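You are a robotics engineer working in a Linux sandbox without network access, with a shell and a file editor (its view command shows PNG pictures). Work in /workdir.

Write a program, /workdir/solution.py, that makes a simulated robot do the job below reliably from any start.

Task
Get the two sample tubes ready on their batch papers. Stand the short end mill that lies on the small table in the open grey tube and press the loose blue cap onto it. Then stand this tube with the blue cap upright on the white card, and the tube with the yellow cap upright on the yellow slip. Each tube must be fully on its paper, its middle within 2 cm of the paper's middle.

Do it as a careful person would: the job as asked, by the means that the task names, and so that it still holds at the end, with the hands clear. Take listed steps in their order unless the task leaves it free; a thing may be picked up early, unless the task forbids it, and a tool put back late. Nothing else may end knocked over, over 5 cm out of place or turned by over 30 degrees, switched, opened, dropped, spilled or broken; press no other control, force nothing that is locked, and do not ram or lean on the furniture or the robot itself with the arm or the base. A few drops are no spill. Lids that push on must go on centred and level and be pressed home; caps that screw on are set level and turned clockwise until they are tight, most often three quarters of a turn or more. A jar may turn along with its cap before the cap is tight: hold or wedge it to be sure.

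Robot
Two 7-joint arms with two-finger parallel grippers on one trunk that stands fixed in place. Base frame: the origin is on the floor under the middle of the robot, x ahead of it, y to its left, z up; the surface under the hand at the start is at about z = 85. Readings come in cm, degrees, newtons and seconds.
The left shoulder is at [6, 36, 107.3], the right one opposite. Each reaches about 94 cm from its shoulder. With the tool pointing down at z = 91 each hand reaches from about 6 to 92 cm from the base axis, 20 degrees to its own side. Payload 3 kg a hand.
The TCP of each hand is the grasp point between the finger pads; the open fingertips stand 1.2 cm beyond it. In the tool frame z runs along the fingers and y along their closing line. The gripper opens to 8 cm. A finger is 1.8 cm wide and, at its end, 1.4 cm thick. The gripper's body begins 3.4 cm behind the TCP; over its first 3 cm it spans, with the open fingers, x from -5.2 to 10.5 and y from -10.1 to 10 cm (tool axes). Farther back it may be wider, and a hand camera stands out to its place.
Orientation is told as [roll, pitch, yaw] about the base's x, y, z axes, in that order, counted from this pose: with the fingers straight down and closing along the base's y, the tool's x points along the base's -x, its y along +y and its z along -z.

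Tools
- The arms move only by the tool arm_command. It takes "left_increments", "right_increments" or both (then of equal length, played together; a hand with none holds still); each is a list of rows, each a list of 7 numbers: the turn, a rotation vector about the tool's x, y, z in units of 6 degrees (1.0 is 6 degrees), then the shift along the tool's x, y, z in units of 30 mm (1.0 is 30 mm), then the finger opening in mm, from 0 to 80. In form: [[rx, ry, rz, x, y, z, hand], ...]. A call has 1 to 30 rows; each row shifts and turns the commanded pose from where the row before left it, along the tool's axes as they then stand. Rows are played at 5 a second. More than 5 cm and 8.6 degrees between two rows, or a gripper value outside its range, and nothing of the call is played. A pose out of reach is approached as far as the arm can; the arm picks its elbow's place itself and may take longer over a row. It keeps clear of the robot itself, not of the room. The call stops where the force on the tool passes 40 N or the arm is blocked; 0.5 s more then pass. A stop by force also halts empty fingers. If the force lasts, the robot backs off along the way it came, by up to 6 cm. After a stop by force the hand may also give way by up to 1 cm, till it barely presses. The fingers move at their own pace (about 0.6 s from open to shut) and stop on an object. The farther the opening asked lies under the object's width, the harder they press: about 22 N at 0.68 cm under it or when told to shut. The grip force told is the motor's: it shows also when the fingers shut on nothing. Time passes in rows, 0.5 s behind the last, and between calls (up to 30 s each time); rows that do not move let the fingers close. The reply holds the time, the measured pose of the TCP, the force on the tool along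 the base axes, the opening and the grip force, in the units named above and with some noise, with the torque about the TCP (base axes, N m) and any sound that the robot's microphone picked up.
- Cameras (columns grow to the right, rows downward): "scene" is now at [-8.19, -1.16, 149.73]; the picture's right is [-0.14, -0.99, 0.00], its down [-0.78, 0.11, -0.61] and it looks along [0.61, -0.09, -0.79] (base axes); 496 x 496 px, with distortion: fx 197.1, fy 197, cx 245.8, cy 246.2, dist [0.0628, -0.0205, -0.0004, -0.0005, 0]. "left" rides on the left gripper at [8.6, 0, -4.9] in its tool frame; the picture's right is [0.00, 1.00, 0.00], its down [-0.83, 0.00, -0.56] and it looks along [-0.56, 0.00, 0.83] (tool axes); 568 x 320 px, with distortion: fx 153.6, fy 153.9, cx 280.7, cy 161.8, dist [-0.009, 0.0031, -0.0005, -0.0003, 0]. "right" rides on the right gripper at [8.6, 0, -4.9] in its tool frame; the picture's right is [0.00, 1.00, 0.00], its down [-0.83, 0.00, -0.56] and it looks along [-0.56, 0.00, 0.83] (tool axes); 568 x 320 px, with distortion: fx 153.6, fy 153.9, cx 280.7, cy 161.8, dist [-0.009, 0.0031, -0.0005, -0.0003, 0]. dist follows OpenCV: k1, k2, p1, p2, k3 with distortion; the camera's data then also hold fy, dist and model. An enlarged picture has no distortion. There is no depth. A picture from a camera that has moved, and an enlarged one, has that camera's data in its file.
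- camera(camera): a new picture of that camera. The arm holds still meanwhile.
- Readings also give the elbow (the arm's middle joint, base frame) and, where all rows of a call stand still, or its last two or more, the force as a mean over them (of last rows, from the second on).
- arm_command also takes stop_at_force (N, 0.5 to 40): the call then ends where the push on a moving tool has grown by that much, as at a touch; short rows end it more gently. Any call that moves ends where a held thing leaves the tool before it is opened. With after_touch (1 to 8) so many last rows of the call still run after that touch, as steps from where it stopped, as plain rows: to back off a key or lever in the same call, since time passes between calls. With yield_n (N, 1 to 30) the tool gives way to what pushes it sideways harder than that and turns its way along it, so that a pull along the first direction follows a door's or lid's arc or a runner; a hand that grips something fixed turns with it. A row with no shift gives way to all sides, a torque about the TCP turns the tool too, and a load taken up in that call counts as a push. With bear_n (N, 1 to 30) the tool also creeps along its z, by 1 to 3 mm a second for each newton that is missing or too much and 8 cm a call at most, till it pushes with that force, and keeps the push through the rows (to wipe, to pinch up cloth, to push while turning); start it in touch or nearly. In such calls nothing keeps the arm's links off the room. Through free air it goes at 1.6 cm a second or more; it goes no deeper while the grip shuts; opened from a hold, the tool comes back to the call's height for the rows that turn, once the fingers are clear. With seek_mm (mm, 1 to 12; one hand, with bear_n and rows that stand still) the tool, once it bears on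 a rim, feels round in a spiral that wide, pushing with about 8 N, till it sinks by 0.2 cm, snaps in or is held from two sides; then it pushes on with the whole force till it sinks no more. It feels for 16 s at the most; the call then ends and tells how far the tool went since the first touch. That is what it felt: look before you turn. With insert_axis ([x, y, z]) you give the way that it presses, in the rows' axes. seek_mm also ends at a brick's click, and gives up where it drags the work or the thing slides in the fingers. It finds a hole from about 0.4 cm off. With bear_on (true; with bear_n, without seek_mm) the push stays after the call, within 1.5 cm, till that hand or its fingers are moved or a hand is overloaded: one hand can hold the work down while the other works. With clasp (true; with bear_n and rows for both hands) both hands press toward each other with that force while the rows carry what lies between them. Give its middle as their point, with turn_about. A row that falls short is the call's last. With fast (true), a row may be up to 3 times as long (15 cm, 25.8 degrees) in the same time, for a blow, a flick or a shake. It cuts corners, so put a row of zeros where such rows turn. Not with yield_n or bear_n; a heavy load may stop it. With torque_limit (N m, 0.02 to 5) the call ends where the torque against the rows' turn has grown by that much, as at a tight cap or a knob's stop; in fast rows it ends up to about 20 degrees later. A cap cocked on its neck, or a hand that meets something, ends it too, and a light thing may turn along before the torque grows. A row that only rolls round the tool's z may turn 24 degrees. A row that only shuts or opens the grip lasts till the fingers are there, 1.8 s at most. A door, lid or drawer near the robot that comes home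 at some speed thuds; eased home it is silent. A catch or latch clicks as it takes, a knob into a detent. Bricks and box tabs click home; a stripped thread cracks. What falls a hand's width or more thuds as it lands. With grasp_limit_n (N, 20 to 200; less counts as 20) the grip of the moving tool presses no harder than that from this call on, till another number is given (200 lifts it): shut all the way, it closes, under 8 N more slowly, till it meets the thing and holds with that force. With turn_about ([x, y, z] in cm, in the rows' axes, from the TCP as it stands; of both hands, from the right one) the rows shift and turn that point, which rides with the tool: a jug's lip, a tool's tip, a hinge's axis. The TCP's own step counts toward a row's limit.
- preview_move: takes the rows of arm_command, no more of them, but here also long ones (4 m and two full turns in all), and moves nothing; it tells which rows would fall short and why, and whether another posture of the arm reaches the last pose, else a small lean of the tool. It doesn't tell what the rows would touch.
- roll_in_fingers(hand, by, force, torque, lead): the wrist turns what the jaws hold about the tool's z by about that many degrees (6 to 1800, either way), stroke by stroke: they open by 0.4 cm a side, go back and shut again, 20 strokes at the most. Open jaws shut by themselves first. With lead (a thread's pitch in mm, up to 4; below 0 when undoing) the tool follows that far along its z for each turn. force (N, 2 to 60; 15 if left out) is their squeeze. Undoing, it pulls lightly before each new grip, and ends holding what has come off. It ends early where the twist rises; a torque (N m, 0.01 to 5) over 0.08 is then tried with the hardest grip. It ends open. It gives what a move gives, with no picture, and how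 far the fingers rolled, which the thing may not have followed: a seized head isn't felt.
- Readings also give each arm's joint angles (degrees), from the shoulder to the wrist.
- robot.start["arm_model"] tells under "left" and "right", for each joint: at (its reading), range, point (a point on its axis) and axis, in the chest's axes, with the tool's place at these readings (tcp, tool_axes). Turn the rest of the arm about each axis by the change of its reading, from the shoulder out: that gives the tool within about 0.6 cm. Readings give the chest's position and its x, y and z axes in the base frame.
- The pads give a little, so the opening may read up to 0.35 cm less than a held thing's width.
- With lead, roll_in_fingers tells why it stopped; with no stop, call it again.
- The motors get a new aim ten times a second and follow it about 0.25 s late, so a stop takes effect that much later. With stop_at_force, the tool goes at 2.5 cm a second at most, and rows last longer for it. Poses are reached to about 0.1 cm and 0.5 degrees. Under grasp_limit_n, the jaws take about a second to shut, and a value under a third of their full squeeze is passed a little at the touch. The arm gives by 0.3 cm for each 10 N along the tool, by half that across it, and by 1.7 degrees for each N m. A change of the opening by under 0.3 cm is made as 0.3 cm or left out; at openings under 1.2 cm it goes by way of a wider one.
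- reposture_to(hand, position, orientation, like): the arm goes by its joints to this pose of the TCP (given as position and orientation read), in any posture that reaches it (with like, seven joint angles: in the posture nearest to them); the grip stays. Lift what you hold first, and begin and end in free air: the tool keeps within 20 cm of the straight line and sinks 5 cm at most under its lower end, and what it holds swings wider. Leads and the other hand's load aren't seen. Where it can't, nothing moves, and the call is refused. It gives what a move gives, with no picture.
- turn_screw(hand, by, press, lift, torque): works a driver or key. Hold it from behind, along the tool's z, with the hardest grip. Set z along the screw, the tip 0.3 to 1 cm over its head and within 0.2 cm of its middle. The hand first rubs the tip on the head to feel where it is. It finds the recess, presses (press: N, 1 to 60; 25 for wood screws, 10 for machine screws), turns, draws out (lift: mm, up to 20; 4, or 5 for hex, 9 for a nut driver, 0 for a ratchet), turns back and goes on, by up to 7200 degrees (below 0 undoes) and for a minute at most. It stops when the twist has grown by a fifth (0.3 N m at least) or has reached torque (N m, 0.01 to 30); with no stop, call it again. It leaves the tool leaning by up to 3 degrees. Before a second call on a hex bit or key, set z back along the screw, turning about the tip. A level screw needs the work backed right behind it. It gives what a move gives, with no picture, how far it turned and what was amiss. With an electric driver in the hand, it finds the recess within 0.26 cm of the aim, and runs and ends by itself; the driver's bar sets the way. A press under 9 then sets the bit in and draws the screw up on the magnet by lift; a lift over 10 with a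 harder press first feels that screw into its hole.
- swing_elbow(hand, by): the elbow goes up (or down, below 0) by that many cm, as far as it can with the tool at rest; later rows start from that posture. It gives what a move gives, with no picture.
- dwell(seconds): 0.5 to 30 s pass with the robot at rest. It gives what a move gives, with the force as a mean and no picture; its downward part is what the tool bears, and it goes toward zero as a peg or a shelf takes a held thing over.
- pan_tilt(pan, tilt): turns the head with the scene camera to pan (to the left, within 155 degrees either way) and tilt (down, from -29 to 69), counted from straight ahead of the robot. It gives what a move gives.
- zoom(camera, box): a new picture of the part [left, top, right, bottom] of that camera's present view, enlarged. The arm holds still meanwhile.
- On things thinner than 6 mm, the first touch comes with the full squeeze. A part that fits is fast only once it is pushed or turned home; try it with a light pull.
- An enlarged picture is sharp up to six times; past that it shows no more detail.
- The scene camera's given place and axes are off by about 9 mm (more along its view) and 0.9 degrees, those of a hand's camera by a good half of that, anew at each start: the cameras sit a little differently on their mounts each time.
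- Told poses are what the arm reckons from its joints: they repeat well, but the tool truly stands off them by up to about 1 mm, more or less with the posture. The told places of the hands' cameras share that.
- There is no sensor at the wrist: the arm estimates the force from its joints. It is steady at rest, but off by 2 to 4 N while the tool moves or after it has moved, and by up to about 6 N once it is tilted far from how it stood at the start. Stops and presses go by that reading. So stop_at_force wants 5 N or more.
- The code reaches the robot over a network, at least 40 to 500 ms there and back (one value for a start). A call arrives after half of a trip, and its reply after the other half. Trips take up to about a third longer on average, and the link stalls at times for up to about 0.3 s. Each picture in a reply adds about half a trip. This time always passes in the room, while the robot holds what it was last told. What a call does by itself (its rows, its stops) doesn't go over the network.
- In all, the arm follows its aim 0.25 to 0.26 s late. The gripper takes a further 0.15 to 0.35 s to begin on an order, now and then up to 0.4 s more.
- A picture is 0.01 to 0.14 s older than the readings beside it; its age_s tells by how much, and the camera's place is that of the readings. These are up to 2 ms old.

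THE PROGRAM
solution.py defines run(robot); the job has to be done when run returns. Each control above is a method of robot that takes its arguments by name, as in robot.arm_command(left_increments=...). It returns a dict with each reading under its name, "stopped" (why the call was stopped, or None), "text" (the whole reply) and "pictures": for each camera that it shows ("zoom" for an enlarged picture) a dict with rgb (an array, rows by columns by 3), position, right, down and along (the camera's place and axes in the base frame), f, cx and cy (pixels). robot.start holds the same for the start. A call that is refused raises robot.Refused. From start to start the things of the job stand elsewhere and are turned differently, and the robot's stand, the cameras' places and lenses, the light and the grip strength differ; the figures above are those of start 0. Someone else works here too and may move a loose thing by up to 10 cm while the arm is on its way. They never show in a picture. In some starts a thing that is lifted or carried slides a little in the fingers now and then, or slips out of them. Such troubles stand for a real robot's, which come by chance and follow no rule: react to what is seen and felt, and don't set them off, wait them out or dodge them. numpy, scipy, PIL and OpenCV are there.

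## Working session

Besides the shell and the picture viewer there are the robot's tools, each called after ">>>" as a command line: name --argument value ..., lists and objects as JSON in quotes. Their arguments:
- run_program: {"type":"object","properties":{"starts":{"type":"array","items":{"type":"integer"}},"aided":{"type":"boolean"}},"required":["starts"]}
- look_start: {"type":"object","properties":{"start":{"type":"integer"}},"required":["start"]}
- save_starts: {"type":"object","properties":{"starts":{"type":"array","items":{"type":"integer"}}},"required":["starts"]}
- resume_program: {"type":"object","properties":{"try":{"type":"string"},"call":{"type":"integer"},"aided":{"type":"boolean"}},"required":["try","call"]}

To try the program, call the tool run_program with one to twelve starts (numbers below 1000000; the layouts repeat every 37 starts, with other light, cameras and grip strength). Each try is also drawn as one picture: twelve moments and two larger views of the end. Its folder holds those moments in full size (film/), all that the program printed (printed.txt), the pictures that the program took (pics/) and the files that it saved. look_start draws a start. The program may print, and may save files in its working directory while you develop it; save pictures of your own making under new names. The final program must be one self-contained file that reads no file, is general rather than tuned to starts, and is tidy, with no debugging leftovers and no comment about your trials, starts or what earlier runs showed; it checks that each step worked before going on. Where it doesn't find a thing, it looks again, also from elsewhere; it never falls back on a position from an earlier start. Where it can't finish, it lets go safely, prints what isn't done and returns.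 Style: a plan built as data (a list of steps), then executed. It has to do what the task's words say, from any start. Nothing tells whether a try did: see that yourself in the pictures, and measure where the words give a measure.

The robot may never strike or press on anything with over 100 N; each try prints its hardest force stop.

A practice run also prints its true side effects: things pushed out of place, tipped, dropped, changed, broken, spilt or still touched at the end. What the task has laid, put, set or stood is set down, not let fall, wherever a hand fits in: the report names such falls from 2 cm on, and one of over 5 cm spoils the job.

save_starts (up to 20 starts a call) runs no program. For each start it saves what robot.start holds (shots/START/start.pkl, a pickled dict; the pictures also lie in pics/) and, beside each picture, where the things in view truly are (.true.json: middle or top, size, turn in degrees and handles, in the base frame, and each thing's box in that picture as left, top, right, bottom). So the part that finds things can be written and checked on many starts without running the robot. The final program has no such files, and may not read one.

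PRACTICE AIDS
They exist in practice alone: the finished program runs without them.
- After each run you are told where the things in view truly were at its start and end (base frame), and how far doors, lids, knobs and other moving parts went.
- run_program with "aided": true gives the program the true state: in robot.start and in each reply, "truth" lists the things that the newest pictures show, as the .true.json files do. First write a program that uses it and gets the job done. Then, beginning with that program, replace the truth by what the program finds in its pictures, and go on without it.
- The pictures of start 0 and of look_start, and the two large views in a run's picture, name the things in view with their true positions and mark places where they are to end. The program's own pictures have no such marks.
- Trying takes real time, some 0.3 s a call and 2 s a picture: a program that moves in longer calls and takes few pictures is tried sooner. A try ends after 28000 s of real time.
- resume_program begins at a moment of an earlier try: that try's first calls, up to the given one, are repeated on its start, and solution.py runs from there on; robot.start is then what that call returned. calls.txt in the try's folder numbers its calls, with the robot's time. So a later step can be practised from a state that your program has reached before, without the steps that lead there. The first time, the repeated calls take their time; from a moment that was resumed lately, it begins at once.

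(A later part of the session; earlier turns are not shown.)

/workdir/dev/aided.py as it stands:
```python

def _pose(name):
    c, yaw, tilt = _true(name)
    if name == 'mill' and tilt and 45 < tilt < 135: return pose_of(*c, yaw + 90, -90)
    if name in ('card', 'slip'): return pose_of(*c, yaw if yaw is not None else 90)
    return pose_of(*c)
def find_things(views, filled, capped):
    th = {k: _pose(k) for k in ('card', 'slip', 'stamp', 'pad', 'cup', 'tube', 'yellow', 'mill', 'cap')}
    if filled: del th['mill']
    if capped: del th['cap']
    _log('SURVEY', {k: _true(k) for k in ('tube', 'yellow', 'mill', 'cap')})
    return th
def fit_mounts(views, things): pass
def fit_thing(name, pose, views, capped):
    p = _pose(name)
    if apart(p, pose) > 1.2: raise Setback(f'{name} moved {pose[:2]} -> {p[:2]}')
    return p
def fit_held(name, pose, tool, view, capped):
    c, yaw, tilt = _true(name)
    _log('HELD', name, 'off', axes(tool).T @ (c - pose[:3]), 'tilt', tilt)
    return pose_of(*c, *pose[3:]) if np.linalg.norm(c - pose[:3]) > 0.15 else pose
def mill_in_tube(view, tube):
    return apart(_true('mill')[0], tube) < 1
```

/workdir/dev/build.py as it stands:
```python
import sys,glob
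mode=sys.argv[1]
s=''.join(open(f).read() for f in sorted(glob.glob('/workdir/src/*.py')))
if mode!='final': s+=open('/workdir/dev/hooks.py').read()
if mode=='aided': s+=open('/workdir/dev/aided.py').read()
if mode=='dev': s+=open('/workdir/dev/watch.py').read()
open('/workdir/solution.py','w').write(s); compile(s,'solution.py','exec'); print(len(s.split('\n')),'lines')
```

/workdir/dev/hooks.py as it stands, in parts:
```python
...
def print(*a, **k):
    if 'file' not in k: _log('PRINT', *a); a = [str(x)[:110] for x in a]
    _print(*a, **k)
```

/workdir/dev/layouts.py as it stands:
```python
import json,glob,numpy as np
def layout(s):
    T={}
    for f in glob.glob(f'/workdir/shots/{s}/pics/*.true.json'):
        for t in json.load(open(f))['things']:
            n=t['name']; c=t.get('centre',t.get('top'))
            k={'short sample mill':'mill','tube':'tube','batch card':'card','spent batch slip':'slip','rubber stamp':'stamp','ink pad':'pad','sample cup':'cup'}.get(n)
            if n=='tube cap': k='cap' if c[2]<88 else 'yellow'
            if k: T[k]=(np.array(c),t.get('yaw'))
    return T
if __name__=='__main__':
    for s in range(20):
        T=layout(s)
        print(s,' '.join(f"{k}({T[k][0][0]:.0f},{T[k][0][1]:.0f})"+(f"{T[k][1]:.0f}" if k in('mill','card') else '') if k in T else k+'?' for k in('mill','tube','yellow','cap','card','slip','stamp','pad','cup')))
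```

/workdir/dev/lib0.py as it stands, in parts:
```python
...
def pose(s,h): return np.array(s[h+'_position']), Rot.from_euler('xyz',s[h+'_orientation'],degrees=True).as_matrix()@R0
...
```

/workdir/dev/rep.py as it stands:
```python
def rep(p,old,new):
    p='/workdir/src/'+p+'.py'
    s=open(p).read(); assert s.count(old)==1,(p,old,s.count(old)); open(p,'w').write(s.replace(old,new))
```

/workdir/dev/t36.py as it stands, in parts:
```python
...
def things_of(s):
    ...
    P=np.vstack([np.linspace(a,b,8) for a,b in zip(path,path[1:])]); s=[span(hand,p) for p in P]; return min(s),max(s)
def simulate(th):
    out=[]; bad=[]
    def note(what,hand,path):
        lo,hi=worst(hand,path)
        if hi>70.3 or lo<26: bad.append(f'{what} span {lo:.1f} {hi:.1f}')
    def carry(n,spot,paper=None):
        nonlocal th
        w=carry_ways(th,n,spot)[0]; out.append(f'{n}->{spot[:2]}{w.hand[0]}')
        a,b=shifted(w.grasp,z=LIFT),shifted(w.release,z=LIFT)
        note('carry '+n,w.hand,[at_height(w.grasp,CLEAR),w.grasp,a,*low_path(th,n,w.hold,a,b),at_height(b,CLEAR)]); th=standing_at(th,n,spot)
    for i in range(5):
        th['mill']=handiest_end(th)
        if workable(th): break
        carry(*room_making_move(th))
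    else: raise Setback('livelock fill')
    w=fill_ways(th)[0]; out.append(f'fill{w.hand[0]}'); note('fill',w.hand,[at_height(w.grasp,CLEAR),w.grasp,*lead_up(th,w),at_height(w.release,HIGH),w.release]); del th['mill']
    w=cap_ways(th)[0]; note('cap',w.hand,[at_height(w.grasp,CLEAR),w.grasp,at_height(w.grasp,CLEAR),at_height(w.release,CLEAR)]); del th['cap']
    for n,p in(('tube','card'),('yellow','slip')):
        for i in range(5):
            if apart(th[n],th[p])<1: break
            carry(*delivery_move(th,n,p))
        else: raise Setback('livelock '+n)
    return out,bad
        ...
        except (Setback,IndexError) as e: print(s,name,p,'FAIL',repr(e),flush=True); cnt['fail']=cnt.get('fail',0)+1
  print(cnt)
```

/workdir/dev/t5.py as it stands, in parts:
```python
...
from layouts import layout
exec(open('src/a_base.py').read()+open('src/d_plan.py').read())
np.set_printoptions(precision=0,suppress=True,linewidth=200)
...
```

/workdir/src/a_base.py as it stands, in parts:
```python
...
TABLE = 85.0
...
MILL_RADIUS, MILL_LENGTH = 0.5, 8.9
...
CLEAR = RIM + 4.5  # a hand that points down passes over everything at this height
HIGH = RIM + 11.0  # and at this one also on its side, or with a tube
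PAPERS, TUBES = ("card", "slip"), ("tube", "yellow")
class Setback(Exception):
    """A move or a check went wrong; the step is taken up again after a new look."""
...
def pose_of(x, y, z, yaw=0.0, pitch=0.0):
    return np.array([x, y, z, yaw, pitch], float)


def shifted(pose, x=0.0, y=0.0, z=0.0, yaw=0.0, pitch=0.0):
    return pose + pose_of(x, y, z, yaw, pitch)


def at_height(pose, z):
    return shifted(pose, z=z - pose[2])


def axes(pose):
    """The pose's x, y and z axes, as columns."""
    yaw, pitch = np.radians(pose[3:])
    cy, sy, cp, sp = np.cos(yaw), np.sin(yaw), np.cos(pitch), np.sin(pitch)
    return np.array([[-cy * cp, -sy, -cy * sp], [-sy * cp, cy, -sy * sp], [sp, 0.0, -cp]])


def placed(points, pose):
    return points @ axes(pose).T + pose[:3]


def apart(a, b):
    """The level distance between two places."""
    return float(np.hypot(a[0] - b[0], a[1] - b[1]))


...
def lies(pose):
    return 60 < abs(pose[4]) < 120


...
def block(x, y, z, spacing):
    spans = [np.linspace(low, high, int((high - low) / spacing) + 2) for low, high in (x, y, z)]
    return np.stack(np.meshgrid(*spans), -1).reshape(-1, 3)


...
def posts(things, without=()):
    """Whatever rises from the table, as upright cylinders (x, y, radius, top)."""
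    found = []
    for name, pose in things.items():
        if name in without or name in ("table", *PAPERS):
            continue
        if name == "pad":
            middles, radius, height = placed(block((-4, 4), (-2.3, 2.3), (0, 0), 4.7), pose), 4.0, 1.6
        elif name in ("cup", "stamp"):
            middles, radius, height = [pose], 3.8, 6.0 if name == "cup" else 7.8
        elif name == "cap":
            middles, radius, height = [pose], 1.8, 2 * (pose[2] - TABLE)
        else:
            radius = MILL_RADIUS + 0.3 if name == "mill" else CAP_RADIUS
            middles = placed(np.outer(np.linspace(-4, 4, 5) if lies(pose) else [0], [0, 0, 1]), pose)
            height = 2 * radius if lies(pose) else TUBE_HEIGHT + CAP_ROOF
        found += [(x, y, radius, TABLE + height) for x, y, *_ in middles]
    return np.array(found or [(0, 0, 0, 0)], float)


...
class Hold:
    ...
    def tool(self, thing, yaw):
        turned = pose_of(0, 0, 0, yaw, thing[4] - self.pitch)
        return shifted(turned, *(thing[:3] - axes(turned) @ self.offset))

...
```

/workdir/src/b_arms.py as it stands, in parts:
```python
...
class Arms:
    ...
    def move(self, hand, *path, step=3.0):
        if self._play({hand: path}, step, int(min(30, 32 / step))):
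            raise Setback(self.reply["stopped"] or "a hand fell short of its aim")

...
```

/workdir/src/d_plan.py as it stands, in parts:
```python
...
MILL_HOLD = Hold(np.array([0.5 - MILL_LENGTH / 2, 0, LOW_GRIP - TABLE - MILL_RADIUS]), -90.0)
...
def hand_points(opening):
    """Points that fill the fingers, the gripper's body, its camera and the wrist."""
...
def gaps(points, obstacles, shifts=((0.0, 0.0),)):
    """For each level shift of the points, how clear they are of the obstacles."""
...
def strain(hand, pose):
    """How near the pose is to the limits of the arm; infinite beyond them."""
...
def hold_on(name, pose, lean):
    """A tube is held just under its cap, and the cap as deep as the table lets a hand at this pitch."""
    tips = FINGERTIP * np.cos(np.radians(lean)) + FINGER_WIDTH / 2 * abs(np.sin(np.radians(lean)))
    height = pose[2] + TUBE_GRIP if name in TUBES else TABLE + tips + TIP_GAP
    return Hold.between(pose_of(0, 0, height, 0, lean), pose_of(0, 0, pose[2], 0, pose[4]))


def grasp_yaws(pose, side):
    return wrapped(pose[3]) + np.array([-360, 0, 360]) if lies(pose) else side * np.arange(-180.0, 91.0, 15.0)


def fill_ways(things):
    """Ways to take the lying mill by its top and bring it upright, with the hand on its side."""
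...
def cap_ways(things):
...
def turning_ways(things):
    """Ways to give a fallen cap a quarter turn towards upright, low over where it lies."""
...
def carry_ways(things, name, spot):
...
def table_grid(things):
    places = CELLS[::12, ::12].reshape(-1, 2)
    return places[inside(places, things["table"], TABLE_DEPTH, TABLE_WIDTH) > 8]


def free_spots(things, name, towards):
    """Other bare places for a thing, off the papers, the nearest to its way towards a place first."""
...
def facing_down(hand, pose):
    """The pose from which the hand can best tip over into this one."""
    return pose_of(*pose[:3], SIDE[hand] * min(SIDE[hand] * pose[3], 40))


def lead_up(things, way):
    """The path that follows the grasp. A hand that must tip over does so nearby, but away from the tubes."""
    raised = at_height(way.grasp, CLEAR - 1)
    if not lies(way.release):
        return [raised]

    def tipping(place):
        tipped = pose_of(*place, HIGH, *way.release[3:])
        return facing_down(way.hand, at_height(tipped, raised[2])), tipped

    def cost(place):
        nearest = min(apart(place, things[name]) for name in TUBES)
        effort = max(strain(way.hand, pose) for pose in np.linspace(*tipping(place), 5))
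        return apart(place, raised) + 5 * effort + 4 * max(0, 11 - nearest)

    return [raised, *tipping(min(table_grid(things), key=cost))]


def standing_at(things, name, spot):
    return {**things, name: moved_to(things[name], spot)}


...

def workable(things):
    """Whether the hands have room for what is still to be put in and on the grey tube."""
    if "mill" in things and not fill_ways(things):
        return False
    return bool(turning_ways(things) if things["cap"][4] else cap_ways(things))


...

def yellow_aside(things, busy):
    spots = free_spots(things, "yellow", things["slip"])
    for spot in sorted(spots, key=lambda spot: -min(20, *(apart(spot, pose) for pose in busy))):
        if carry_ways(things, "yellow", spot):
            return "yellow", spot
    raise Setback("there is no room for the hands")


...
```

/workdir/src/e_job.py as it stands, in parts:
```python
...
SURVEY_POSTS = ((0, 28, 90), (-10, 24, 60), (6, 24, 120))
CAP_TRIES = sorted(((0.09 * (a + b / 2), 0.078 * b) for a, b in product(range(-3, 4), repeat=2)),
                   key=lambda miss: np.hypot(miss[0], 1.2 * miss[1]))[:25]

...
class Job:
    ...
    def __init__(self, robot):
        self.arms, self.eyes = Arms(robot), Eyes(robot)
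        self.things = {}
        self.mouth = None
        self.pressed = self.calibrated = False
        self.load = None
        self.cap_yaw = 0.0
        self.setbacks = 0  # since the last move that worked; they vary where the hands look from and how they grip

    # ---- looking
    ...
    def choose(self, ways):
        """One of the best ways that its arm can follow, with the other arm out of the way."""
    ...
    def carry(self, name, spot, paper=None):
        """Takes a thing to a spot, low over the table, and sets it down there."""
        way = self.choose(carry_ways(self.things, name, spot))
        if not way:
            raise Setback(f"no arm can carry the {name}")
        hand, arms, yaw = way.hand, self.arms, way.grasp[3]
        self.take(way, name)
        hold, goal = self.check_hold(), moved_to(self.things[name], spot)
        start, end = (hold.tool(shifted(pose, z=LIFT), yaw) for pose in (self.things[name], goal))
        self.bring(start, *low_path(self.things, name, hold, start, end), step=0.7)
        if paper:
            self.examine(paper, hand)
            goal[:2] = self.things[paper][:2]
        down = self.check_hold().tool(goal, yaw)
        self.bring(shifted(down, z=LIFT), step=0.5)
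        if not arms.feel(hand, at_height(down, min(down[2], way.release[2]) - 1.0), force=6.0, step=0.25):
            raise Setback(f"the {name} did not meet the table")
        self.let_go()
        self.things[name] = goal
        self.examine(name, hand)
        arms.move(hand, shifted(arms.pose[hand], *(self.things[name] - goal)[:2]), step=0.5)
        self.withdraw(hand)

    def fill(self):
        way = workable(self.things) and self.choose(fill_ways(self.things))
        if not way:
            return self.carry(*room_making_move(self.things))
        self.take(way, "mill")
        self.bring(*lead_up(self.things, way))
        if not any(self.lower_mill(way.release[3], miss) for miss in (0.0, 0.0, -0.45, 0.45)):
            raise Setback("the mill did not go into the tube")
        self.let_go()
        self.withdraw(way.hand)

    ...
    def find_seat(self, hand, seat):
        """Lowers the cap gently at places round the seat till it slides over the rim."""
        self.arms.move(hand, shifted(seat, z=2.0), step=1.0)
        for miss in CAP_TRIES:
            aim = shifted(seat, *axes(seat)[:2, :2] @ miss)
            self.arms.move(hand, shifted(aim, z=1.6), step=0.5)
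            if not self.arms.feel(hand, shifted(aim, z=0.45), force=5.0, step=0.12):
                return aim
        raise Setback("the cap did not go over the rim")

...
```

```bash
cd /workdir && python3 - <<'E'
import sys,re; sys.path.insert(0,'dev')
from rep import rep
rep('a_base','''        elif name in ("cup", "stamp"):
            middles, radius, height = [pose], 3.8, 6.0 if name == "cup" else 7.8
''','''        elif name == "cup":
            middles, radius, height = [pose], 3.8, 6.0
        elif name == "stamp":
            found.append((*pose[:2], 3.8, TABLE + 2.5))
            middles, radius, height = [pose], 2.0, 7.8
''')
s=open('src/d_plan.py').read()
a=s.index('def lead_up('); b=s.index('def standing_at(')
s=s[:a]+'''def swings_clear(things, hand, path):
    """Whether a hand with the mill in it can follow the path and pass everything with room to spare."""
    mill = MILL_HOLD.offset + block((-MILL_LENGTH / 2, MILL_LENGTH / 2), (0, 0), (1, 1), 1.5)
    points, obstacles = np.vstack([hand_points(2 * MILL_RADIUS), mill]), posts(things, ["mill"])
    poses = np.vstack([np.linspace(start, end, 20) for start, end in zip(path, path[1:])])
    return all(np.isfinite(strain(hand, pose)) and gaps(placed(points, pose), obstacles)[0] > 1.8 for pose in poses)


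def lead_up(things, way):
    """The path that follows the grasp. With the mill, the hand tips over nearby, from as low as there is room."""
    if not lies(way.release):
        return [at_height(way.grasp, CLEAR - 1)]

    def path(place, height):
        tipped = pose_of(*place, HIGH, *way.release[3:])
        return [at_height(way.grasp, height), facing_down(way.hand, at_height(tipped, height)), tipped]

    def cost(place):
        nearest = min(apart(place, things[name]) for name in TUBES)
        effort = max(strain(way.hand, pose) for pose in np.linspace(*path(place, CLEAR - 1)[1:], 5))
        return apart(place, way.grasp) + 5 * effort + 4 * max(0, 11 - nearest)

    places = sorted(table_grid(things), key=cost)[:40]
    low_paths = (path(place, way.grasp[2] + rise) for rise in (2.0, 5.0) for place in places)
    return next(filter(partial(swings_clear, things, way.hand), low_paths), path(places[0], CLEAR - 1))


'''+s[b:]
a=s.index('def workable('); b=s.index('def yellow_aside(')
s=s[:a]+'''def hindrances(things):
    """For how many of the things that are still to go in or on the grey tube the hands lack room."""
    for_cap = turning_ways(things) if things["cap"][4] else cap_ways(things)
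    return ("mill" in things and not fill_ways(things)) + (not for_cap)


def room_making_move(things, spots_tried):
    """What to set aside, and where, so that the hands get more room. A filled open tube is moved last."""
    names = ("tube", "yellow", "cap") if "mill" in things else ("cap", "yellow", "tube")
    for most, name in product(range(max(hindrances(things), 1)), names):
        for spot in free_spots(things, name, things["slip" if name == "yellow" else "table"]):
            is_new = all(apart(spot, tried) > 5 for tried in spots_tried)
            if is_new and hindrances(standing_at(things, name, spot)) <= most and carry_ways(things, name, spot):
                return name, spot
    return yellow_aside(things, [things[name] for name in ("mill", "cap", "tube") if name in things])


'''+s[b:]
open('src/d_plan.py','w').write(s)
rep('e_job','''        way = workable(self.things) and self.choose(fill_ways(self.things))
        if not way:
            return self.carry(*room_making_move(self.things))
''','''        way = not hindrances(self.things) and self.choose(fill_ways(self.things))
        if not way:
            return self.make_room()
''')
rep('e_job','''        if not way:
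            return self.carry(*room_making_move(self.things))
        return self.turn''','''        if not way:
            return self.make_room()
        return self.turn''')
rep('e_job','''    def fill(self):
''','''    def make_room(self):
        name, spot = room_making_move(self.things, self.spots_tried)
        self.carry(name, spot)
        self.spots_tried.append(spot)

    def fill(self):
''')
rep('e_job','''        self.cap_yaw = 0.0
''','''        self.cap_yaw = 0.0
        self.spots_tried = []
''')
rep('e_job','''for a, b in product(range(-3, 4), repeat=2)),
                   key=lambda miss: np.hypot(miss[0], 1.2 * miss[1]))[:25]''','''for a, b in product(range(-5, 6), repeat=2)),
                   key=lambda miss: np.hypot(miss[0], 1.2 * miss[1]))[:45]''')
rep('e_job','''        self.arms.move(hand, shifted(seat, z=2.0), step=1.0)
        for miss in CAP_TRIES:
            aim = shifted(seat, *axes(seat)[:2, :2] @ miss)
            self.arms.move(hand, shifted(aim, z=1.6), step=0.5)
''','''        for miss in CAP_TRIES:
            aim = shifted(seat, *axes(seat)[:2, :2] @ miss)
            self.arms.move(hand, shifted(aim, z=2.1), step=1.0)
            self.arms.move(hand, shifted(aim, z=1.6), step=0.3)  # the force reading jumps where the arm turns back
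''')
s=open('dev/t36.py').read()
s=s.replace("if workable(th): break\n        carry(*room_making_move(th))","if not hindrances(th): break\n        n,spot=room_making_move(th,tried); carry(n,spot); tried.append(spot)").replace("out=[]; bad=[]","out=[]; bad=[]; tried=[]")
s=s.replace("out.append(f'fill{w.hand[0]}')","out.append(f'fill{w.hand[0]}'); lu=lead_up(th,w); HEIGHTS.append((round(lu[0][2]-w.grasp[2]),round(apart(lu[1],w.grasp))))").replace("def simulate","HEIGHTS=[]\ndef simulate").replace("  print(cnt)","  print(cnt); import collections; print(collections.Counter(h for h,_ in HEIGHTS), np.percentile([d for _,d in HEIGHTS],[50,90,100]))")
open('dev/t36.py','w').write(s)
E
export OMP_NUM_THREADS=1; time (timeout 570 python3 dev/t36.py 2 none 1 > /tmp/a.txt & timeout 570 python3 dev/t36.py 3 none 1 > /tmp/b.txt; wait); cat /tmp/a.txt /tmp/b.txt | cut -c1-220;  time (timeout 500 python3 dev/t36.py 2 cap,mill 10 > /tmp/a.txt & timeout 500 python3 dev/t36.py 3 cap,mill 10 > /tmp/b.txt; wait); cat /tmp/a.txt /tmp/b.txt | cut -c1-220
```

```text
{4: 8, 5: 2, 3: 9}
Counter({2: 16, 12: 3}) [2. 8. 9.]
{4: 10, 3: 6, 5: 2}
Counter({2: 15, 12: 3}) [ 2.  9. 15.]
10 cap [ 56. -20.  86.   0.   0.] FAIL Setback('livelock fill')
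10 cap [ 58. -19.  86.   0.   0.] FAIL Setback('livelock fill')
16 cap [62. 20. 86.  0.  0.] FAIL Setback('livelock fill')
18 cap [ 46. -20.  86.   0.   0.] FAIL Setback('livelock fill')
18 cap [ 55. -22.  86.   0.   0.] FAIL Setback('livelock fill')
26 cap [ 64. -21.  86.   0.   0.] FAIL Setback('livelock fill')
32 cap [ 55. -21.  86.   0.   0.] FAIL Setback('livelock fill')
36 cap [ 55. -27.  86.   0.   0.] FAIL Setback('livelock fill')
{4: 73, 3: 93, 5: 16, 'fail': 8}
Counter({2: 141, 12: 40, 5: 1}) [ 2.  8. 13.]
1 cap [ 52. -29.  86.   0.   0.] FAIL Setback('livelock fill')
5 cap [ 65. -20.  86.   0.   0.] FAIL Setback('livelock fill')
11 cap [ 55. -21.  86.   0.   0.] FAIL Setback('livelock fill')
15 cap [ 49. -25.  86.   0.   0.] FAIL Setback('livelock fill')
15 cap [ 57. -27.  86.   0.   0.] FAIL Setback('livelock fill')
17 cap [ 55. -32.  86.   0.   0.] FAIL Setback('livelock fill')
21 cap [ 46. -19.  86.   0.   0.] FAIL Setback('livelock fill')
21 cap [ 48. -20.  86.   0.   0.] FAIL Setback('livelock fill')
23 cap [ 53. -25.  86.   0.   0.] FAIL Setback('livelock fill')
23 cap [ 56. -27.  86.   0.   0.] FAIL Setback('livelock fill')
real	0m15.932s
user	0m30.115s
sys	0m0.178s

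real	8m20.019s
user	15m52.829s
sys	0m0.648s
```

```bash
cd /workdir && cat > dev/t38.py <<'E'
import sys; sys.argv=['x']; __name__='lib'
exec(open('dev/t36.py').read())
np.set_printoptions(precision=1)
th=things_of(10)
for d in (9,8,7,6.2):
  for ang in (90,45,0):
    th['cap'][:2]=th['stamp'][:2]+d*np.array([np.cos(np.radians(ang)),np.sin(np.radians(ang))])
    out=[]
    for lean in (0,-20,20,-35,-45):
        hold=hold_on('cap',th['cap'],lean)
        out.append(max((round(gaps(placed(hand_points(5.0),hold.tool(th['cap'],yaw)),posts(th,['cap']))[0],1),yaw) for yaw in grasp_yaws(th['cap'],-1) if np.isfinite(strain('right',hold.tool(th['cap'],yaw)))))
    print(d,ang,[(float(a),float(b)) for a,b in out])
E
python3 dev/t38.py
```

```text
9 90 [(1.5, -75.0), (2.1, -60.0), (1.4, 135.0), (1.5, -60.0), (-0.2, -30.0)]
9 45 [(0.9, 90.0), (0.7, 180.0), (1.4, 90.0), (1.3, 180.0), (1.2, 180.0)]
9 0 [(1.8, 180.0), (3.3, 180.0), (1.4, 45.0), (4.0, 180.0), (4.0, 180.0)]
8 90 [(0.5, -75.0), (1.2, -60.0), (0.6, 135.0), (1.5, -60.0), (-0.2, -45.0)]
8 45 [(0.2, 90.0), (-0.0, 180.0), (0.6, 90.0), (0.4, 180.0), (0.4, 180.0)]
8 0 [(0.8, 180.0), (2.3, 180.0), (0.6, 45.0), (3.2, 180.0), (3.1, 180.0)]
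7 90 [(-0.3, 135.0), (0.4, -60.0), (-0.2, 135.0), (0.8, -60.0), (-0.2, -60.0)]
7 45 [(-0.3, 90.0), (-0.5, 180.0), (-0.2, 90.0), (-0.4, 180.0), (-0.4, 180.0)]
7 0 [(-0.2, 180.0), (1.3, 180.0), (-0.2, 45.0), (2.2, 180.0), (2.2, 180.0)]
6.2 90 [(-1.0, -60.0), (-0.1, -60.0), (-0.6, 105.0), (0.1, -60.0), (-0.2, -60.0)]
6.2 45 [(-1.1, 180.0), (-1.3, 180.0), (-0.6, 60.0), (-0.9, 180.0), (-0.9, 180.0)]
6.2 0 [(-1.0, 180.0), (0.5, 180.0), (-0.6, 15.0), (1.5, 180.0), (1.5, 180.0)]
```

```bash
cd /workdir && python3 - <<'E'
import sys,re; sys.path.insert(0,'dev')
from rep import rep
rep('d_plan','''    low_paths = (path(place, way.grasp[2] + rise) for rise in (2.0, 5.0) for place in places)
''','''    low_paths = (path(place, way.grasp[2] + 2) for place in places)
''')
rep('d_plan','''With the mill, the hand tips over nearby, from as low as there is room."""''','''With the mill, the hand turns and tips nearby, low if there is room."""''')
rep('e_job','''    def make_room(self):
''','''    def make_room(self):
        if len(self.spots_tried) > 5:
            raise Setback("setting things aside makes no room for the hands")
''')
E
python3 dev/build.py dev
```

```text
1495 lines
```

>>> run_program --starts '[27,32,33,35,25,80,92,114]' --aided true

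```text
start 27: the program ran to its end; ended at 322 s after 239 calls; force stops 0; side effects: none; picture: runs/027_start27/film.png
truly, at the start (base frame, cm): short sample mill middle [71.5, 2.0, 85.5], turned 90.0 degrees; tube top [68.2, 7.4, 85.4], turned 111.0 degrees; short tool tube middle [68.2, 7.4, 89.7], turned 111.0 degrees; batch card middle [83.0, -29.0, 85.0], turned 90.0 degrees; short tool tube middle [55.8, 15.6, 89.7], turned 175.0 degrees; spent batch slip middle [81.0, 15.0, 85.0], its own corners [[84.8, 8.7, 85.0], [84.8, 21.3, 85.0], [77.2, 21.3, 85.0], [77.2, 8.6, 85.0]], 100% lying open; tube cap middle [55.8, 15.6, 94.0], turned 175.0 degrees; rubber stamp middle [65.0, -32.0, 88.9], turned 90.0 degrees; ink pad middle [48.0, -27.0, 85.8], turned 90.0 degrees; tube cap middle [69.0, -19.0, 85.7], turned 90.0 degrees; sample cup middle [45.0, -5.0, 88.0], turned 90.0 degrees
truly, at the end (base frame, cm): short sample mill middle [82.9, -28.9, 89.9], turned -31.0 degrees; tube top [83.0, -29.0, 85.4], turned 112.0 degrees; short tool tube middle [83.0, -29.0, 89.7], turned 112.0 degrees; batch card middle [83.0, -29.0, 85.0], turned 90.0 degrees; short tool tube middle [80.9, 15.0, 89.7], turned 175.0 degrees; spent batch slip middle [81.0, 15.0, 85.0], its own corners [[84.8, 8.6, 85.0], [84.8, 21.3, 85.0], [77.2, 21.3, 85.0], [77.2, 8.6, 85.0]], 100% lying open; rubber stamp middle [65.0, -32.0, 88.9], turned 90.0 degrees; ink pad middle [48.0, -27.0, 85.8], turned 90.0 degrees; tube cap middle [80.9, 15.0, 94.0], turned 175.0 degrees; tube cap middle [83.0, -29.0, 94.1], turned 121.0 degrees; sample cup middle [45.0, -5.0, 88.0], turned 90.0 degrees; bottle cap middle [51.0, -73.0, 98.0], turned 90.0 degrees
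all steps done

start 32: the program ran to its end; ended at 485 s after 315 calls; force stops 0; side effects: none; picture: runs/027_start32/film.png
truly, at the start (base frame, cm): short sample mill middle [56.5, 7.0, 85.5], turned 90.0 degrees; tube top [55.7, -27.4, 85.4], turned 131.0 degrees; short tool tube middle [55.7, -27.4, 89.7], turned 131.0 degrees; batch card middle [68.0, -24.0, 85.0], turned 90.0 degrees; short tool tube middle [39.2, 30.9, 89.7], turned 133.0 degrees; spent batch slip middle [66.0, 20.0, 85.0], its own corners [[69.8, 13.7, 85.0], [69.8, 26.3, 85.0], [62.2, 26.3, 85.0], [62.2, 13.6, 85.0]], 100% lying open; rubber stamp middle [50.0, -27.0, 88.9], turned 90.0 degrees; tube cap middle [54.0, -14.0, 85.7], turned 90.0 degrees; ink pad middle [33.0, -22.0, 85.8], turned 90.0 degrees; tube cap middle [39.2, 30.9, 94.0], turned 133.0 degrees; sample cup middle [30.0, 0.0, 88.0], turned 90.0 degrees
truly, at the end (base frame, cm): short sample mill middle [68.2, -24.2, 89.9], turned 69.0 degrees; tube top [68.0, -24.0, 85.4], turned 131.0 degrees; short tool tube middle [68.0, -24.0, 89.7], turned 131.0 degrees; batch card middle [68.0, -24.0, 85.0], turned 90.0 degrees; short tool tube middle [65.7, 20.0, 89.7], turned 134.0 degrees; spent batch slip middle [66.1, 20.0, 85.0], its own corners [[69.8, 13.6, 85.0], [69.9, 26.3, 85.0], [62.3, 26.4, 85.0], [62.2, 13.7, 85.0]], 100% lying open; tube cap middle [65.7, 20.0, 94.0], turned 134.0 degrees; rubber stamp middle [50.0, -27.0, 88.9], turned 90.0 degrees; tube cap middle [68.0, -24.0, 94.1], turned 164.0 degrees; ink pad middle [33.0, -22.0, 85.8], turned 90.0 degrees
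setback: stopped in row 2 (right hand): the arm was blocked; the commanded pose is now the measured one
setback: stopped in row 3 (right hand): the arm was blocked; the commanded pose is now the measured one
all steps done

start 33: the program ran to its end; ended at 259 s after 203 calls; force stops 0; side effects: none; picture: runs/027_start33/film.png
truly, at the start (base frame, cm): short sample mill middle [66.4, 7.0, 85.5], turned 90.0 degrees; tube top [70.5, -26.5, 85.4], turned -130.0 degrees; short tool tube middle [70.5, -26.5, 89.7], turned -130.0 degrees; batch card middle [78.0, -24.0, 85.0], turned 90.0 degrees; short tool tube middle [58.6, 22.2, 89.7], turned 64.0 degrees; spent batch slip middle [76.0, 20.0, 85.0], its own corners [[79.8, 13.7, 85.0], [79.8, 26.4, 85.0], [72.2, 26.4, 85.0], [72.2, 13.7, 85.0]], 100% lying open; tube cap middle [58.6, 22.2, 94.0], turned 64.0 degrees; rubber stamp middle [60.0, -27.0, 88.9], turned 90.0 degrees; ink pad middle [43.0, -22.0, 85.8], turned 90.0 degrees; tube cap middle [64.0, -14.0, 85.7], turned 90.0 degrees; sample cup middle [40.0, 0.0, 88.0], turned 90.0 degrees; emergency stop middle [74.7, -62.0, 113.0], slid to -0.0 (shut 0.0, open 0.8); bottle cap middle [46.0, -68.0, 98.0], turned 90.0 degrees
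truly, at the end (base frame, cm): short sample mill middle [77.9, -23.9, 89.9], turned -164.0 degrees; tube top [77.9, -23.9, 85.4], turned -131.0 degrees; short tool tube middle [77.9, -23.9, 89.7], turned -131.0 degrees; batch card middle [78.0, -24.0, 85.0], turned 90.0 degrees; short tool tube middle [76.0, 20.0, 89.7], turned 64.0 degrees; spent batch slip middle [76.0, 20.0, 85.0], its own corners [[79.8, 13.7, 85.0], [79.8, 26.4, 85.0], [72.2, 26.4, 85.0], [72.2, 13.7, 85.0]], 100% lying open; rubber stamp middle [60.0, -27.0, 88.9], turned 90.0 degrees; tube cap middle [76.0, 20.0, 94.0], turned 64.0 degrees; tube cap middle [77.9, -23.9, 94.1], turned -157.0 degrees; ink pad middle [43.0, -22.0, 85.8], turned 90.0 degrees; sample cup middle [40.0, 0.0, 88.0], turned 90.0 degrees
truly, parts that move: emergency stop slides from 0 (shut) to 8 (open) mm: -0 at the start, -0 to -0 on the way, -0 at the end
all steps done

start 35: the program ran to its end; ended at 523 s after 372 calls; force stops 0; side effects: none; picture: runs/027_start35/film.png
truly, at the start (base frame, cm): short sample mill middle [56.5, 2.0, 85.5], turned 90.0 degrees; tube top [76.4, -11.2, 85.4], turned 117.0 degrees; short tool tube middle [76.4, -11.2, 89.7], turned 117.0 degrees; batch card middle [68.0, -29.0, 85.0], turned 90.0 degrees; short tool tube middle [41.6, 26.0, 89.7], turned 103.0 degrees; spent batch slip middle [66.0, 15.0, 85.0], its own corners [[69.8, 8.7, 85.0], [69.8, 21.3, 85.0], [62.2, 21.3, 85.0], [62.2, 8.6, 85.0]], 100% lying open; tube cap middle [41.6, 26.0, 94.0], turned 103.0 degrees; rubber stamp middle [50.0, -32.0, 88.9], turned 90.0 degrees; tube cap middle [54.0, -19.0, 85.7], turned 90.0 degrees; emergency stop middle [64.7, -67.0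, 113.0], slid to -0.0 (shut 0.0, open 0.8); ink pad middle [33.0, -27.0, 85.8], turned 90.0 degrees; sample cup middle [30.0, -5.0, 88.0], turned 90.0 degrees
truly, at the end (base frame, cm): short sample mill middle [67.9, -29.0, 89.9], turned -119.0 degrees; tube top [67.9, -28.9, 85.4], turned 117.0 degrees; short tool tube middle [67.9, -28.9, 89.7], turned 117.0 degrees; batch card middle [68.0, -29.0, 85.0], turned 90.0 degrees; short tool tube middle [65.2, 15.9, 89.7], turned 104.0 degrees; spent batch slip middle [65.4, 15.6, 85.0], its own corners [[69.0, 9.2, 85.0], [69.4, 21.9, 85.0], [61.8, 22.1, 85.0], [61.4, 9.4, 85.0]], 100% lying open; tube cap middle [65.2, 15.9, 94.0], turned 104.0 degrees; tube cap middle [67.9, -28.9, 94.1], turned 105.0 degrees; rubber stamp middle [50.0, -32.0, 88.9], turned 90.0 degrees; ink pad middle [33.0, -27.0, 85.8], turned 90.0 degrees
truly, parts that move: emergency stop slides from 0 (shut) to 8 (open) mm: -0 at the start, -0 to -0 on the way, -0 at the end
setback: stopped in row 7 (right hand): the held thing left the tool; the commanded pose is now the measured o
setback: stopped in row 11 (right hand): the held thing left the tool; the commanded pose is now the measured 
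setback: stopped in row 7 (left hand): the held thing left the tool; the commanded pose is now the measured on
setback: the mill is nowhere to be seen
setback: stopped in row 9 (left hand): the held thing left the tool; the commanded pose is now the measured on
all steps done

start 25: the program ran to its end; ended at 343 s after 232 calls; force stops 0; side effects: none; picture: runs/027_start25/film.png
truly, at the start (base frame, cm): short sample mill middle [53.5, -7.0, 85.5], turned -90.0 degrees; tube top [49.8, -12.6, 85.4], turned -165.0 degrees; short tool tube middle [49.8, -12.6, 89.7], turned -165.0 degrees; batch card middle [42.0, 24.0, 85.0], turned -90.0 degrees; short tool tube middle [80.7, -12.2, 89.7], turned 127.0 degrees; spent batch slip middle [44.0, -20.0, 85.0], its own corners [[40.2, -13.7, 85.0], [40.2, -26.4, 85.0], [47.8, -26.4, 85.0], [47.8, -13.7, 85.0]], 100% lying open; rubber stamp middle [60.0, 27.0, 88.9], turned -90.0 degrees; tube cap middle [56.0, 14.0, 85.7], turned -90.0 degrees; ink pad middle [77.0, 22.0, 85.8], turned -90.0 degrees; tube cap middle [80.7, -12.2, 94.0], turned 127.0 degrees; sample cup middle [80.0, 0.0, 88.0], turned -90.0 degrees
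truly, at the end (base frame, cm): short sample mill middle [42.1, 24.0, 89.9], turned 179.0 degrees; tube top [42.0, 24.0, 85.4], turned -165.0 degrees; short tool tube middle [42.0, 24.0, 89.7], turned -165.0 degrees; batch card middle [42.0, 24.0, 85.0], turned -90.0 degrees; short tool tube middle [44.1, -19.8, 89.7], turned 126.0 degrees; spent batch slip middle [44.0, -20.0, 85.0], its own corners [[40.2, -13.7, 85.0], [40.2, -26.4, 85.0], [47.8, -26.4, 85.0], [47.8, -13.7, 85.0]], 100% lying open; tube cap middle [44.1, -19.8, 94.0], turned 126.0 degrees; tube cap middle [42.0, 24.0, 94.1], turned -90.0 degrees; rubber stamp middle [60.0, 27.0, 88.9], turned -90.0 degrees; emergency stop middle [45.3, 62.0, 113.0], slid to -0.0 (shut 0.0, open 0.8); ink pad middle [77.0, 22.0, 85.8], turned -90.0 degrees; park key middle [47.7, 66.0, 105.0], slid to -0.0 (shut 0.0, open 0.4)
truly, parts that move: clamp switch turns from 0 (shut) to 60 (open) degrees: 0 at the start, 0 to 0 on the way, 0 at the end; park key slides from 0 (shut) to 4 (open) mm: -0 at the start, -0 to -0 on the way, -0 at the end; reference key slides from 0 (shut) to 4 (open) mm: -0 at the start, -0 to -0 on the way, -0 at the end; emergency stop slides from 0 (shut) to 8 (open) mm: -0 at the start, -0 to -0 on the way, -0 at the end
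all steps done

start 80: the program ran to its end; ended at 454 s after 273 calls; force stops 0; side effects: none; picture: runs/027_start80/film.png
truly, at the start (base frame, cm): short sample mill middle [66.5, 2.0, 85.5], turned 90.0 degrees; tube top [51.5, -12.9, 85.4], turned -173.0 degrees; short tool tube middle [51.5, -12.9, 89.7], turned -173.0 degrees; batch card middle [78.0, -29.0, 85.0], turned 90.0 degrees; short tool tube middle [61.5, 24.0, 89.7], turned 169.0 degrees; spent batch slip middle [76.0, 15.0, 85.0], its own corners [[79.8, 8.7, 85.0], [79.8, 21.3, 85.0], [72.2, 21.3, 85.0], [72.2, 8.6, 85.0]], 100% lying open; tube cap middle [61.5, 24.0, 94.0], turned 169.0 degrees; rubber stamp middle [60.0, -32.0, 88.9], turned 90.0 degrees; ink pad middle [43.0, -27.0, 85.8], turned 90.0 degrees; sample cup middle [40.0, -5.0, 88.0], turned 90.0 degrees; tube cap middle [64.0, -19.0, 85.7], turned 90.0 degrees; emergency stop middle [74.7, -67.0, 113.0], slid to -0.0 (shut 0.0, open 0.8)
truly, at the end (base frame, cm): short sample mill middle [78.1, -29.0, 89.9], turned 138.0 degrees; tube top [78.1, -29.0, 85.4], turned -173.0 degrees; short tool tube middle [78.1, -29.0, 89.7], turned -173.0 degrees; batch card middle [78.0, -29.0, 85.0], turned 90.0 degrees; short tool tube middle [76.1, 14.9, 89.7], turned 169.0 degrees; spent batch slip middle [76.0, 15.0, 85.0], its own corners [[79.8, 8.6, 85.0], [79.8, 21.3, 85.0], [72.2, 21.4, 85.0], [72.2, 8.7, 85.0]], 100% lying open; rubber stamp middle [60.0, -32.0, 88.9], turned 90.0 degrees; tube cap middle [76.1, 14.9, 94.0], turned 169.0 degrees; tube cap middle [78.1, -29.0, 94.1], turned 30.0 degrees; ink pad middle [43.0, -27.0, 85.8], turned 90.0 degrees; sample cup middle [40.0, -5.0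, 88.0], turned 90.0 degrees
truly, parts that move: emergency stop slides from 0 (shut) to 8 (open) mm: -0 at the start, -0 to -0 on the way, -0 at the end
setback: stopped in row 12 (right hand): the held thing left the tool; the commanded pose is now the measured 
setback: stopped in row 11 (right hand): the held thing left the tool; the commanded pose is now the measured 
all steps done

start 92: the program ran to its end; ended at 305 s after 216 calls; force stops 0; side effects: none; picture: runs/027_start92/film.png
truly, at the start (base frame, cm): short sample mill middle [56.5, 7.0, 85.5], turned 90.0 degrees; tube top [75.2, -15.1, 85.4], turned -35.0 degrees; short tool tube middle [75.2, -15.1, 89.7], turned -35.0 degrees; batch card middle [68.0, -24.0, 85.0], turned 90.0 degrees; short tool tube middle [25.8, 15.1, 89.7], turned -174.0 degrees; spent batch slip middle [66.0, 20.0, 85.0], its own corners [[69.8, 13.7, 85.0], [69.8, 26.3, 85.0], [62.2, 26.3, 85.0], [62.2, 13.6, 85.0]], 100% lying open; rubber stamp middle [50.0, -27.0, 88.9], turned 90.0 degrees; tube cap middle [54.0, -14.0, 85.7], turned 90.0 degrees; ink pad middle [33.0, -22.0, 85.8], turned 90.0 degrees; tube cap middle [25.8, 15.1, 94.0], turned -174.0 degrees; sample cup middle [30.0, 0.0, 88.0], turned 90.0 degrees; bottle cap middle [36.0, -68.0, 98.0], turned 90.0 degrees
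truly, at the end (base frame, cm): short sample mill middle [68.3, -24.3, 89.9], turned 178.0 degrees; tube top [68.2, -24.2, 85.4], turned -32.0 degrees; short tool tube middle [68.2, -24.2, 89.7], turned -32.0 degrees; batch card middle [68.0, -24.0, 85.0], turned 90.0 degrees; short tool tube middle [66.0, 19.8, 89.7], turned -174.0 degrees; spent batch slip middle [66.0, 20.0, 85.0], its own corners [[69.8, 13.7, 85.0], [69.8, 26.4, 85.0], [62.2, 26.3, 85.0], [62.2, 13.6, 85.0]], 100% lying open; tube cap middle [66.0, 19.8, 94.0], turned -174.0 degrees; rubber stamp middle [50.0, -27.0, 88.9], turned 90.0 degrees; tube cap middle [68.2, -24.2, 94.1], turned 107.0 degrees; ink pad middle [33.0, -22.0, 85.8], turned 90.0 degrees; sample cup middle [30.0, 0.0, 88.0], turned 90.0 degrees
truly, parts that move: clamp switch turns from 0 (shut) to 60 (open) degrees: 0 at the start, 0 to 0 on the way, 0 at the end
all steps done

start 114: the program ran to its end; ended at 349 s after 262 calls; force stops 0; side effects: none; picture: runs/027_start114/film.png
truly, at the start (base frame, cm): short sample mill middle [53.5, -7.0, 85.5], turned -90.0 degrees; tube top [62.2, 15.3, 85.4], turned -100.0 degrees; short tool tube middle [62.2, 15.3, 89.7], turned -100.0 degrees; batch card middle [42.0, 24.0, 85.0], turned -90.0 degrees; short tool tube middle [72.2, -17.8, 89.7], turned -88.0 degrees; spent batch slip middle [44.0, -20.0, 85.0], its own corners [[40.2, -13.7, 85.0], [40.2, -26.4, 85.0], [47.8, -26.4, 85.0], [47.8, -13.7, 85.0]], 100% lying open; tube cap middle [72.2, -17.8, 94.0], turned -88.0 degrees; emergency stop middle [45.3, 62.0, 113.0], slid to -0.0 (shut 0.0, open 0.8); rubber stamp middle [60.0, 27.0, 88.9], turned -90.0 degrees; park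 key middle [47.7, 66.0, 105.0], slid to -0.0 (shut 0.0, open 0.4); sample cup middle [80.0, 0.0, 88.0], turned -90.0 degrees; clamp switch middle [47.4, 66.5, 95.0], turned to 0.0 degrees (shut 0.0, open 60.0); reference key middle [47.7, 72.5, 105.0], slid to -0.0 (shut 0.0, open 0.4); tube cap middle [56.0, 14.0, 85.7], turned -90.0 degrees; ink pad middle [77.0, 22.0, 85.8], turned -90.0 degrees; bottle cap middle [74.0, 68.0, 98.0], turned -90.0 degrees
truly, at the end (base frame, cm): short sample mill middle [42.0, 24.0, 89.9], turned -81.0 degrees; tube top [42.0, 23.8, 85.4], turned -99.0 degrees; short tool tube middle [42.0, 23.8, 89.7], turned -99.0 degrees; batch card middle [42.0, 24.0, 85.0], turned -90.0 degrees; short tool tube middle [44.0, -20.0, 89.7], turned -87.0 degrees; spent batch slip middle [44.0, -20.0, 85.0], its own corners [[40.2, -13.7, 85.0], [40.2, -26.4, 85.0], [47.8, -26.4, 85.0], [47.8, -13.7, 85.0]], 100% lying open; tube cap middle [44.0, -20.0, 94.0], turned -87.0 degrees; tube cap middle [42.0, 23.8, 94.1], turned -86.0 degrees; rubber stamp middle [60.0, 27.0, 88.9], turned -90.0 degrees; emergency stop middle [45.3, 62.0, 113.0], slid to -0.0 (shut 0.0, open 0.8); ink pad middle [77.0, 22.0, 85.8], turned -90.0 degrees; park key middle [47.7, 66.0, 105.0], slid to -0.0 (shut 0.0, open 0.4)
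truly, parts that move: emergency stop slides from 0 (shut) to 8 (open) mm: -0 at the start, -0 to -0 on the way, -0 at the end; park key slides from 0 (shut) to 4 (open) mm: -0 at the start, -0 to -0 on the way, -0 at the end; clamp switch turns from 0 (shut) to 60 (open) degrees: 0 at the start, 0 to 0 on the way, 0 at the end; reference key slides from 0 (shut) to 4 (open) mm: -0 at the start, -0 to -0 on the way, -0 at the end
setback: the fingers did not close on the mill
all steps done
```

```bash
cd /workdir && grep -n -B8 -A6 "PRINT setback" runs/027_start32/log.txt | cut -c1-300 | head -50
```

```text
64-[ 59   81.1]    fill r [60.11  6.37 88.34] [ 0.  0. 22.] F [0.7, -0.1, -0.8] w 0.89 40.0 e-12  mill[63.8  7.9 87.5]t90
65-[ 60   84.2]    fill r [60.05  6.02 92.  ] [ -0.  19. -47.] F [0.5, -0.4, -1.5] w 0.89 40.2 e-14  mill[62.4  3.5 89.9]t71
66-[ 61   87.4]    fill r [ 60.09   6.   105.42] [ 58.  90. -16.] F [-1.2, -0.2, -2.1] w 0.89 40.2 e-23  mill[ 59.8   6.9 101.4]t0
67-[ 63   87.4] FIT hold:mill sup 0.81 moved [0.02 0.11 0.06 0.   0.49] err [ 0.11 -0.05  0.15] tilt 0 seen 0
68-[ 64   91.9]    fill/lower_mill r [ 56.61 -23.42 105.5 ] [ -6.  89. -81.] F [-0.3, 2.4, -2.3] w 0.89 39.7 e-32  mill[ 56.4 -22.6 101.5]t0
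69-[ 65   93.2]    fill/lower_mill r [ 56.04 -28.19 105.49] [ -5.  89. -80.] F [-0.9, 1.2, -1.7] w 0.89 39.6 e-34 ['the right wrist leant on something, up to 20 N'] mill[ 55.9 -27.4 101.5]t0
70-[ 67   93.2] FIT examine:tube sup 0.51 moved [-0.01 -0.    0.    0.    0.  ] err [ 0.1  -0.13  0.  ] tilt 0
71-[ 68   95.0]    fill/lower_mill r [ 55.97 -28.2  105.19] [ -4.  89. -79.] F [0.4, -0.3, -1.6] w 0.89 40.2 e-34 ['the right wrist leant on something, up to 19 N', 'stops so far: 1', 'stopped in row 2 (right hand): the arm was blocked; the commanded pose is now the measured one'] mill[ 55.8 -27.4 1
72:[ 68   95.0] PRINT setback: stopped in row 2 (right hand): the arm was blocked; the commanded pose is now the measured one
73-[ 69   98.1]    stand_back/put_back r [ 59.13  -1.34 105.45] [ 36.  90. -38.] F [0.3, 0.5, -2.1] w 0.89 39.4 e-26 ['the right wrist leant on something, up to 8 N', 'stops so far: 1'] mill[ 58.9  -0.5 101.4]t0
74-[ 70  101.2]    stand_back/put_back r [60.09  5.93 94.42] [  0.  32. -52.] F [-0.9, -1.0, -1.6] w 0.89 40.1 e-16 ['stops so far: 1'] mill[61.9  3.7 91.6]t58
75-[ 71  104.3]    stand_back/put_back r [60.1   6.23 88.25] [0. 0. 8.] F [-0.8, 0.4, -2.1] w 0.89 39.7 e-12 ['stops so far: 1'] mill[64.   6.8 87.4]t90
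76-[ 72  107.4]    stand_back/put_back r [60.34  6.68 88.29] [-0.  0. 91.] F [-0.1, -0.8, -2.3] w 0.89 39.9 e-15 ['stops so far: 1'] mill[60.2 10.7 87.4]t90
77-[ 73  110.5]    stand_back/put_back r [60.43  7.14 88.25] [  0.   0. 174.] F [-0.7, -1.2, -0.2] w 0.89 40.2 e-18 ['stops so far: 1'] mill[56.4  7.6 87.4]t89
78-[ 74  112.1]    stand_back/put_back r [60.52  7.   87.65] [   0.   -0. -180.] F [0.4, -1.2, -2.1] w 0.89 40.0 e-18 ['stops so far: 1'] mill[56.4  7.  86.8]t90
--
121-[116  176.6]    fill r [60.05  6.49 88.26] [ 0.  0. 22.] F [-2.1, -1.1, -0.6] w 0.89 39.8 e-13 ['stops so far: 1'] mill[63.8  8.1 87.4]t89
122-[117  179.8]    fill r [59.98  6.02 91.94] [  0.  20. -47.] F [-0.1, 1.1, -1.8] w 0.89 40.4 e-15 ['stops so far: 1'] mill[62.3  3.5 89.8]t70
123-[118  182.9]    fill r [ 60.08   5.92 105.43] [ -31.   90. -106.] F [0.8, 0.3, -3.4] w 0.89 39.4 e-24 ['stops so far: 1'] mill[ 59.8   6.8 101.4]t0
124-[120  182.9] FIT hold:mill sup 0.79 moved [-0.01  0.11 -0.02  0.    0.42] err [ 0.06 -0.03  0.11] tilt 0 seen 0
125-[121  187.4]    fill/lower_mill r [ 56.57 -23.5  105.31] [ -28.   90. -103.] F [-0.7, 0.4, -2.7] w 0.89 39.7 e-33 ['stops so far: 1'] mill[ 56.4 -22.6 101.2]t0
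126-[122  188.7]    fill/lower_mill r [ 55.99 -28.18 105.33] [ -38.   90. -112.] F [-0.8, 0.3, -2.0] w 0.89 40.0 e-34 ['the right wrist leant on something, up to 17 N', 'stops so far: 1'] mill[ 55.8 -27.3 101.3]t0
127-[124  188.7] FIT examine:tube sup 0.51 moved [-0.03  0.04  0.    0.    0.  ] err [ 0.1  -0.08  0.  ] tilt 0
128-[125  190.6]    fill/lower_mill r [ 56.07 -28.2  104.78] [  7.  90. -68.] F [-1.3, 0.9, -3.7] w 0.89 40.4 e-34 ['the right wrist leant on something, up to 34 N', 'stops so far: 2', 'stopped in row 3 (right hand): the arm was blocked; the commanded pose is now the measured one'] mill[ 55.9 -27.3 
129:[125  190.6] PRINT setback: stopped in row 3 (right hand): the arm was blocked; the commanded pose is now the measured one
130-[126  193.7]    stand_back/put_back r [ 59.24  -1.42 105.34] [ 17.  90. -58.] F [-1.4, 0.5, -3.4] w 0.89 40.4 e-26 ['the right wrist leant on something, up to 20 N', 'stops so far: 2'] mill[ 59.   -0.5 101.3]t0
131-[127  197.0]    stand_back/put_back r [60.23  5.92 94.41] [  0.  32. -52.] F [-0.8, -0.4, -1.0] w 0.89 40.1 e-17 ['stops so far: 2'] mill[62.   3.6 91.5]t58
132-[128  200.2]    stand_back/put_back r [60.27  6.37 88.21] [-0.  0.  8.] F [0.3, -0.4, -1.0] w 0.89 40.1 e-13 ['stops so far: 2'] mill[64.3  7.  87.3]t90
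133-[129  203.3]    stand_back/put_back r [60.32  7.01 88.2 ] [-0.  0. 90.] F [-0.1, -0.7, -1.4] w 0.89 39.9 e-16 ['stops so far: 2'] mill[60.3 11.2 87.3]t90
134-[130  206.5]    stand_back/put_back r [60.56  7.72 88.22] [  0.   0. 173.] F [-0.4, -0.9, -0.1] w 0.89 39.6 e-18 ['stops so far: 2'] mill[56.5  8.3 87.3]t90
135-[131  208.0]    stand_back/put_back r [60.72  7.75 87.62] [   0.   -0. -180.] F [-0.7, -0.4, -2.6] w 0.89 40.0 e-18 ['stops so far: 2'] mill[56.6  7.8 86.7]t90
```

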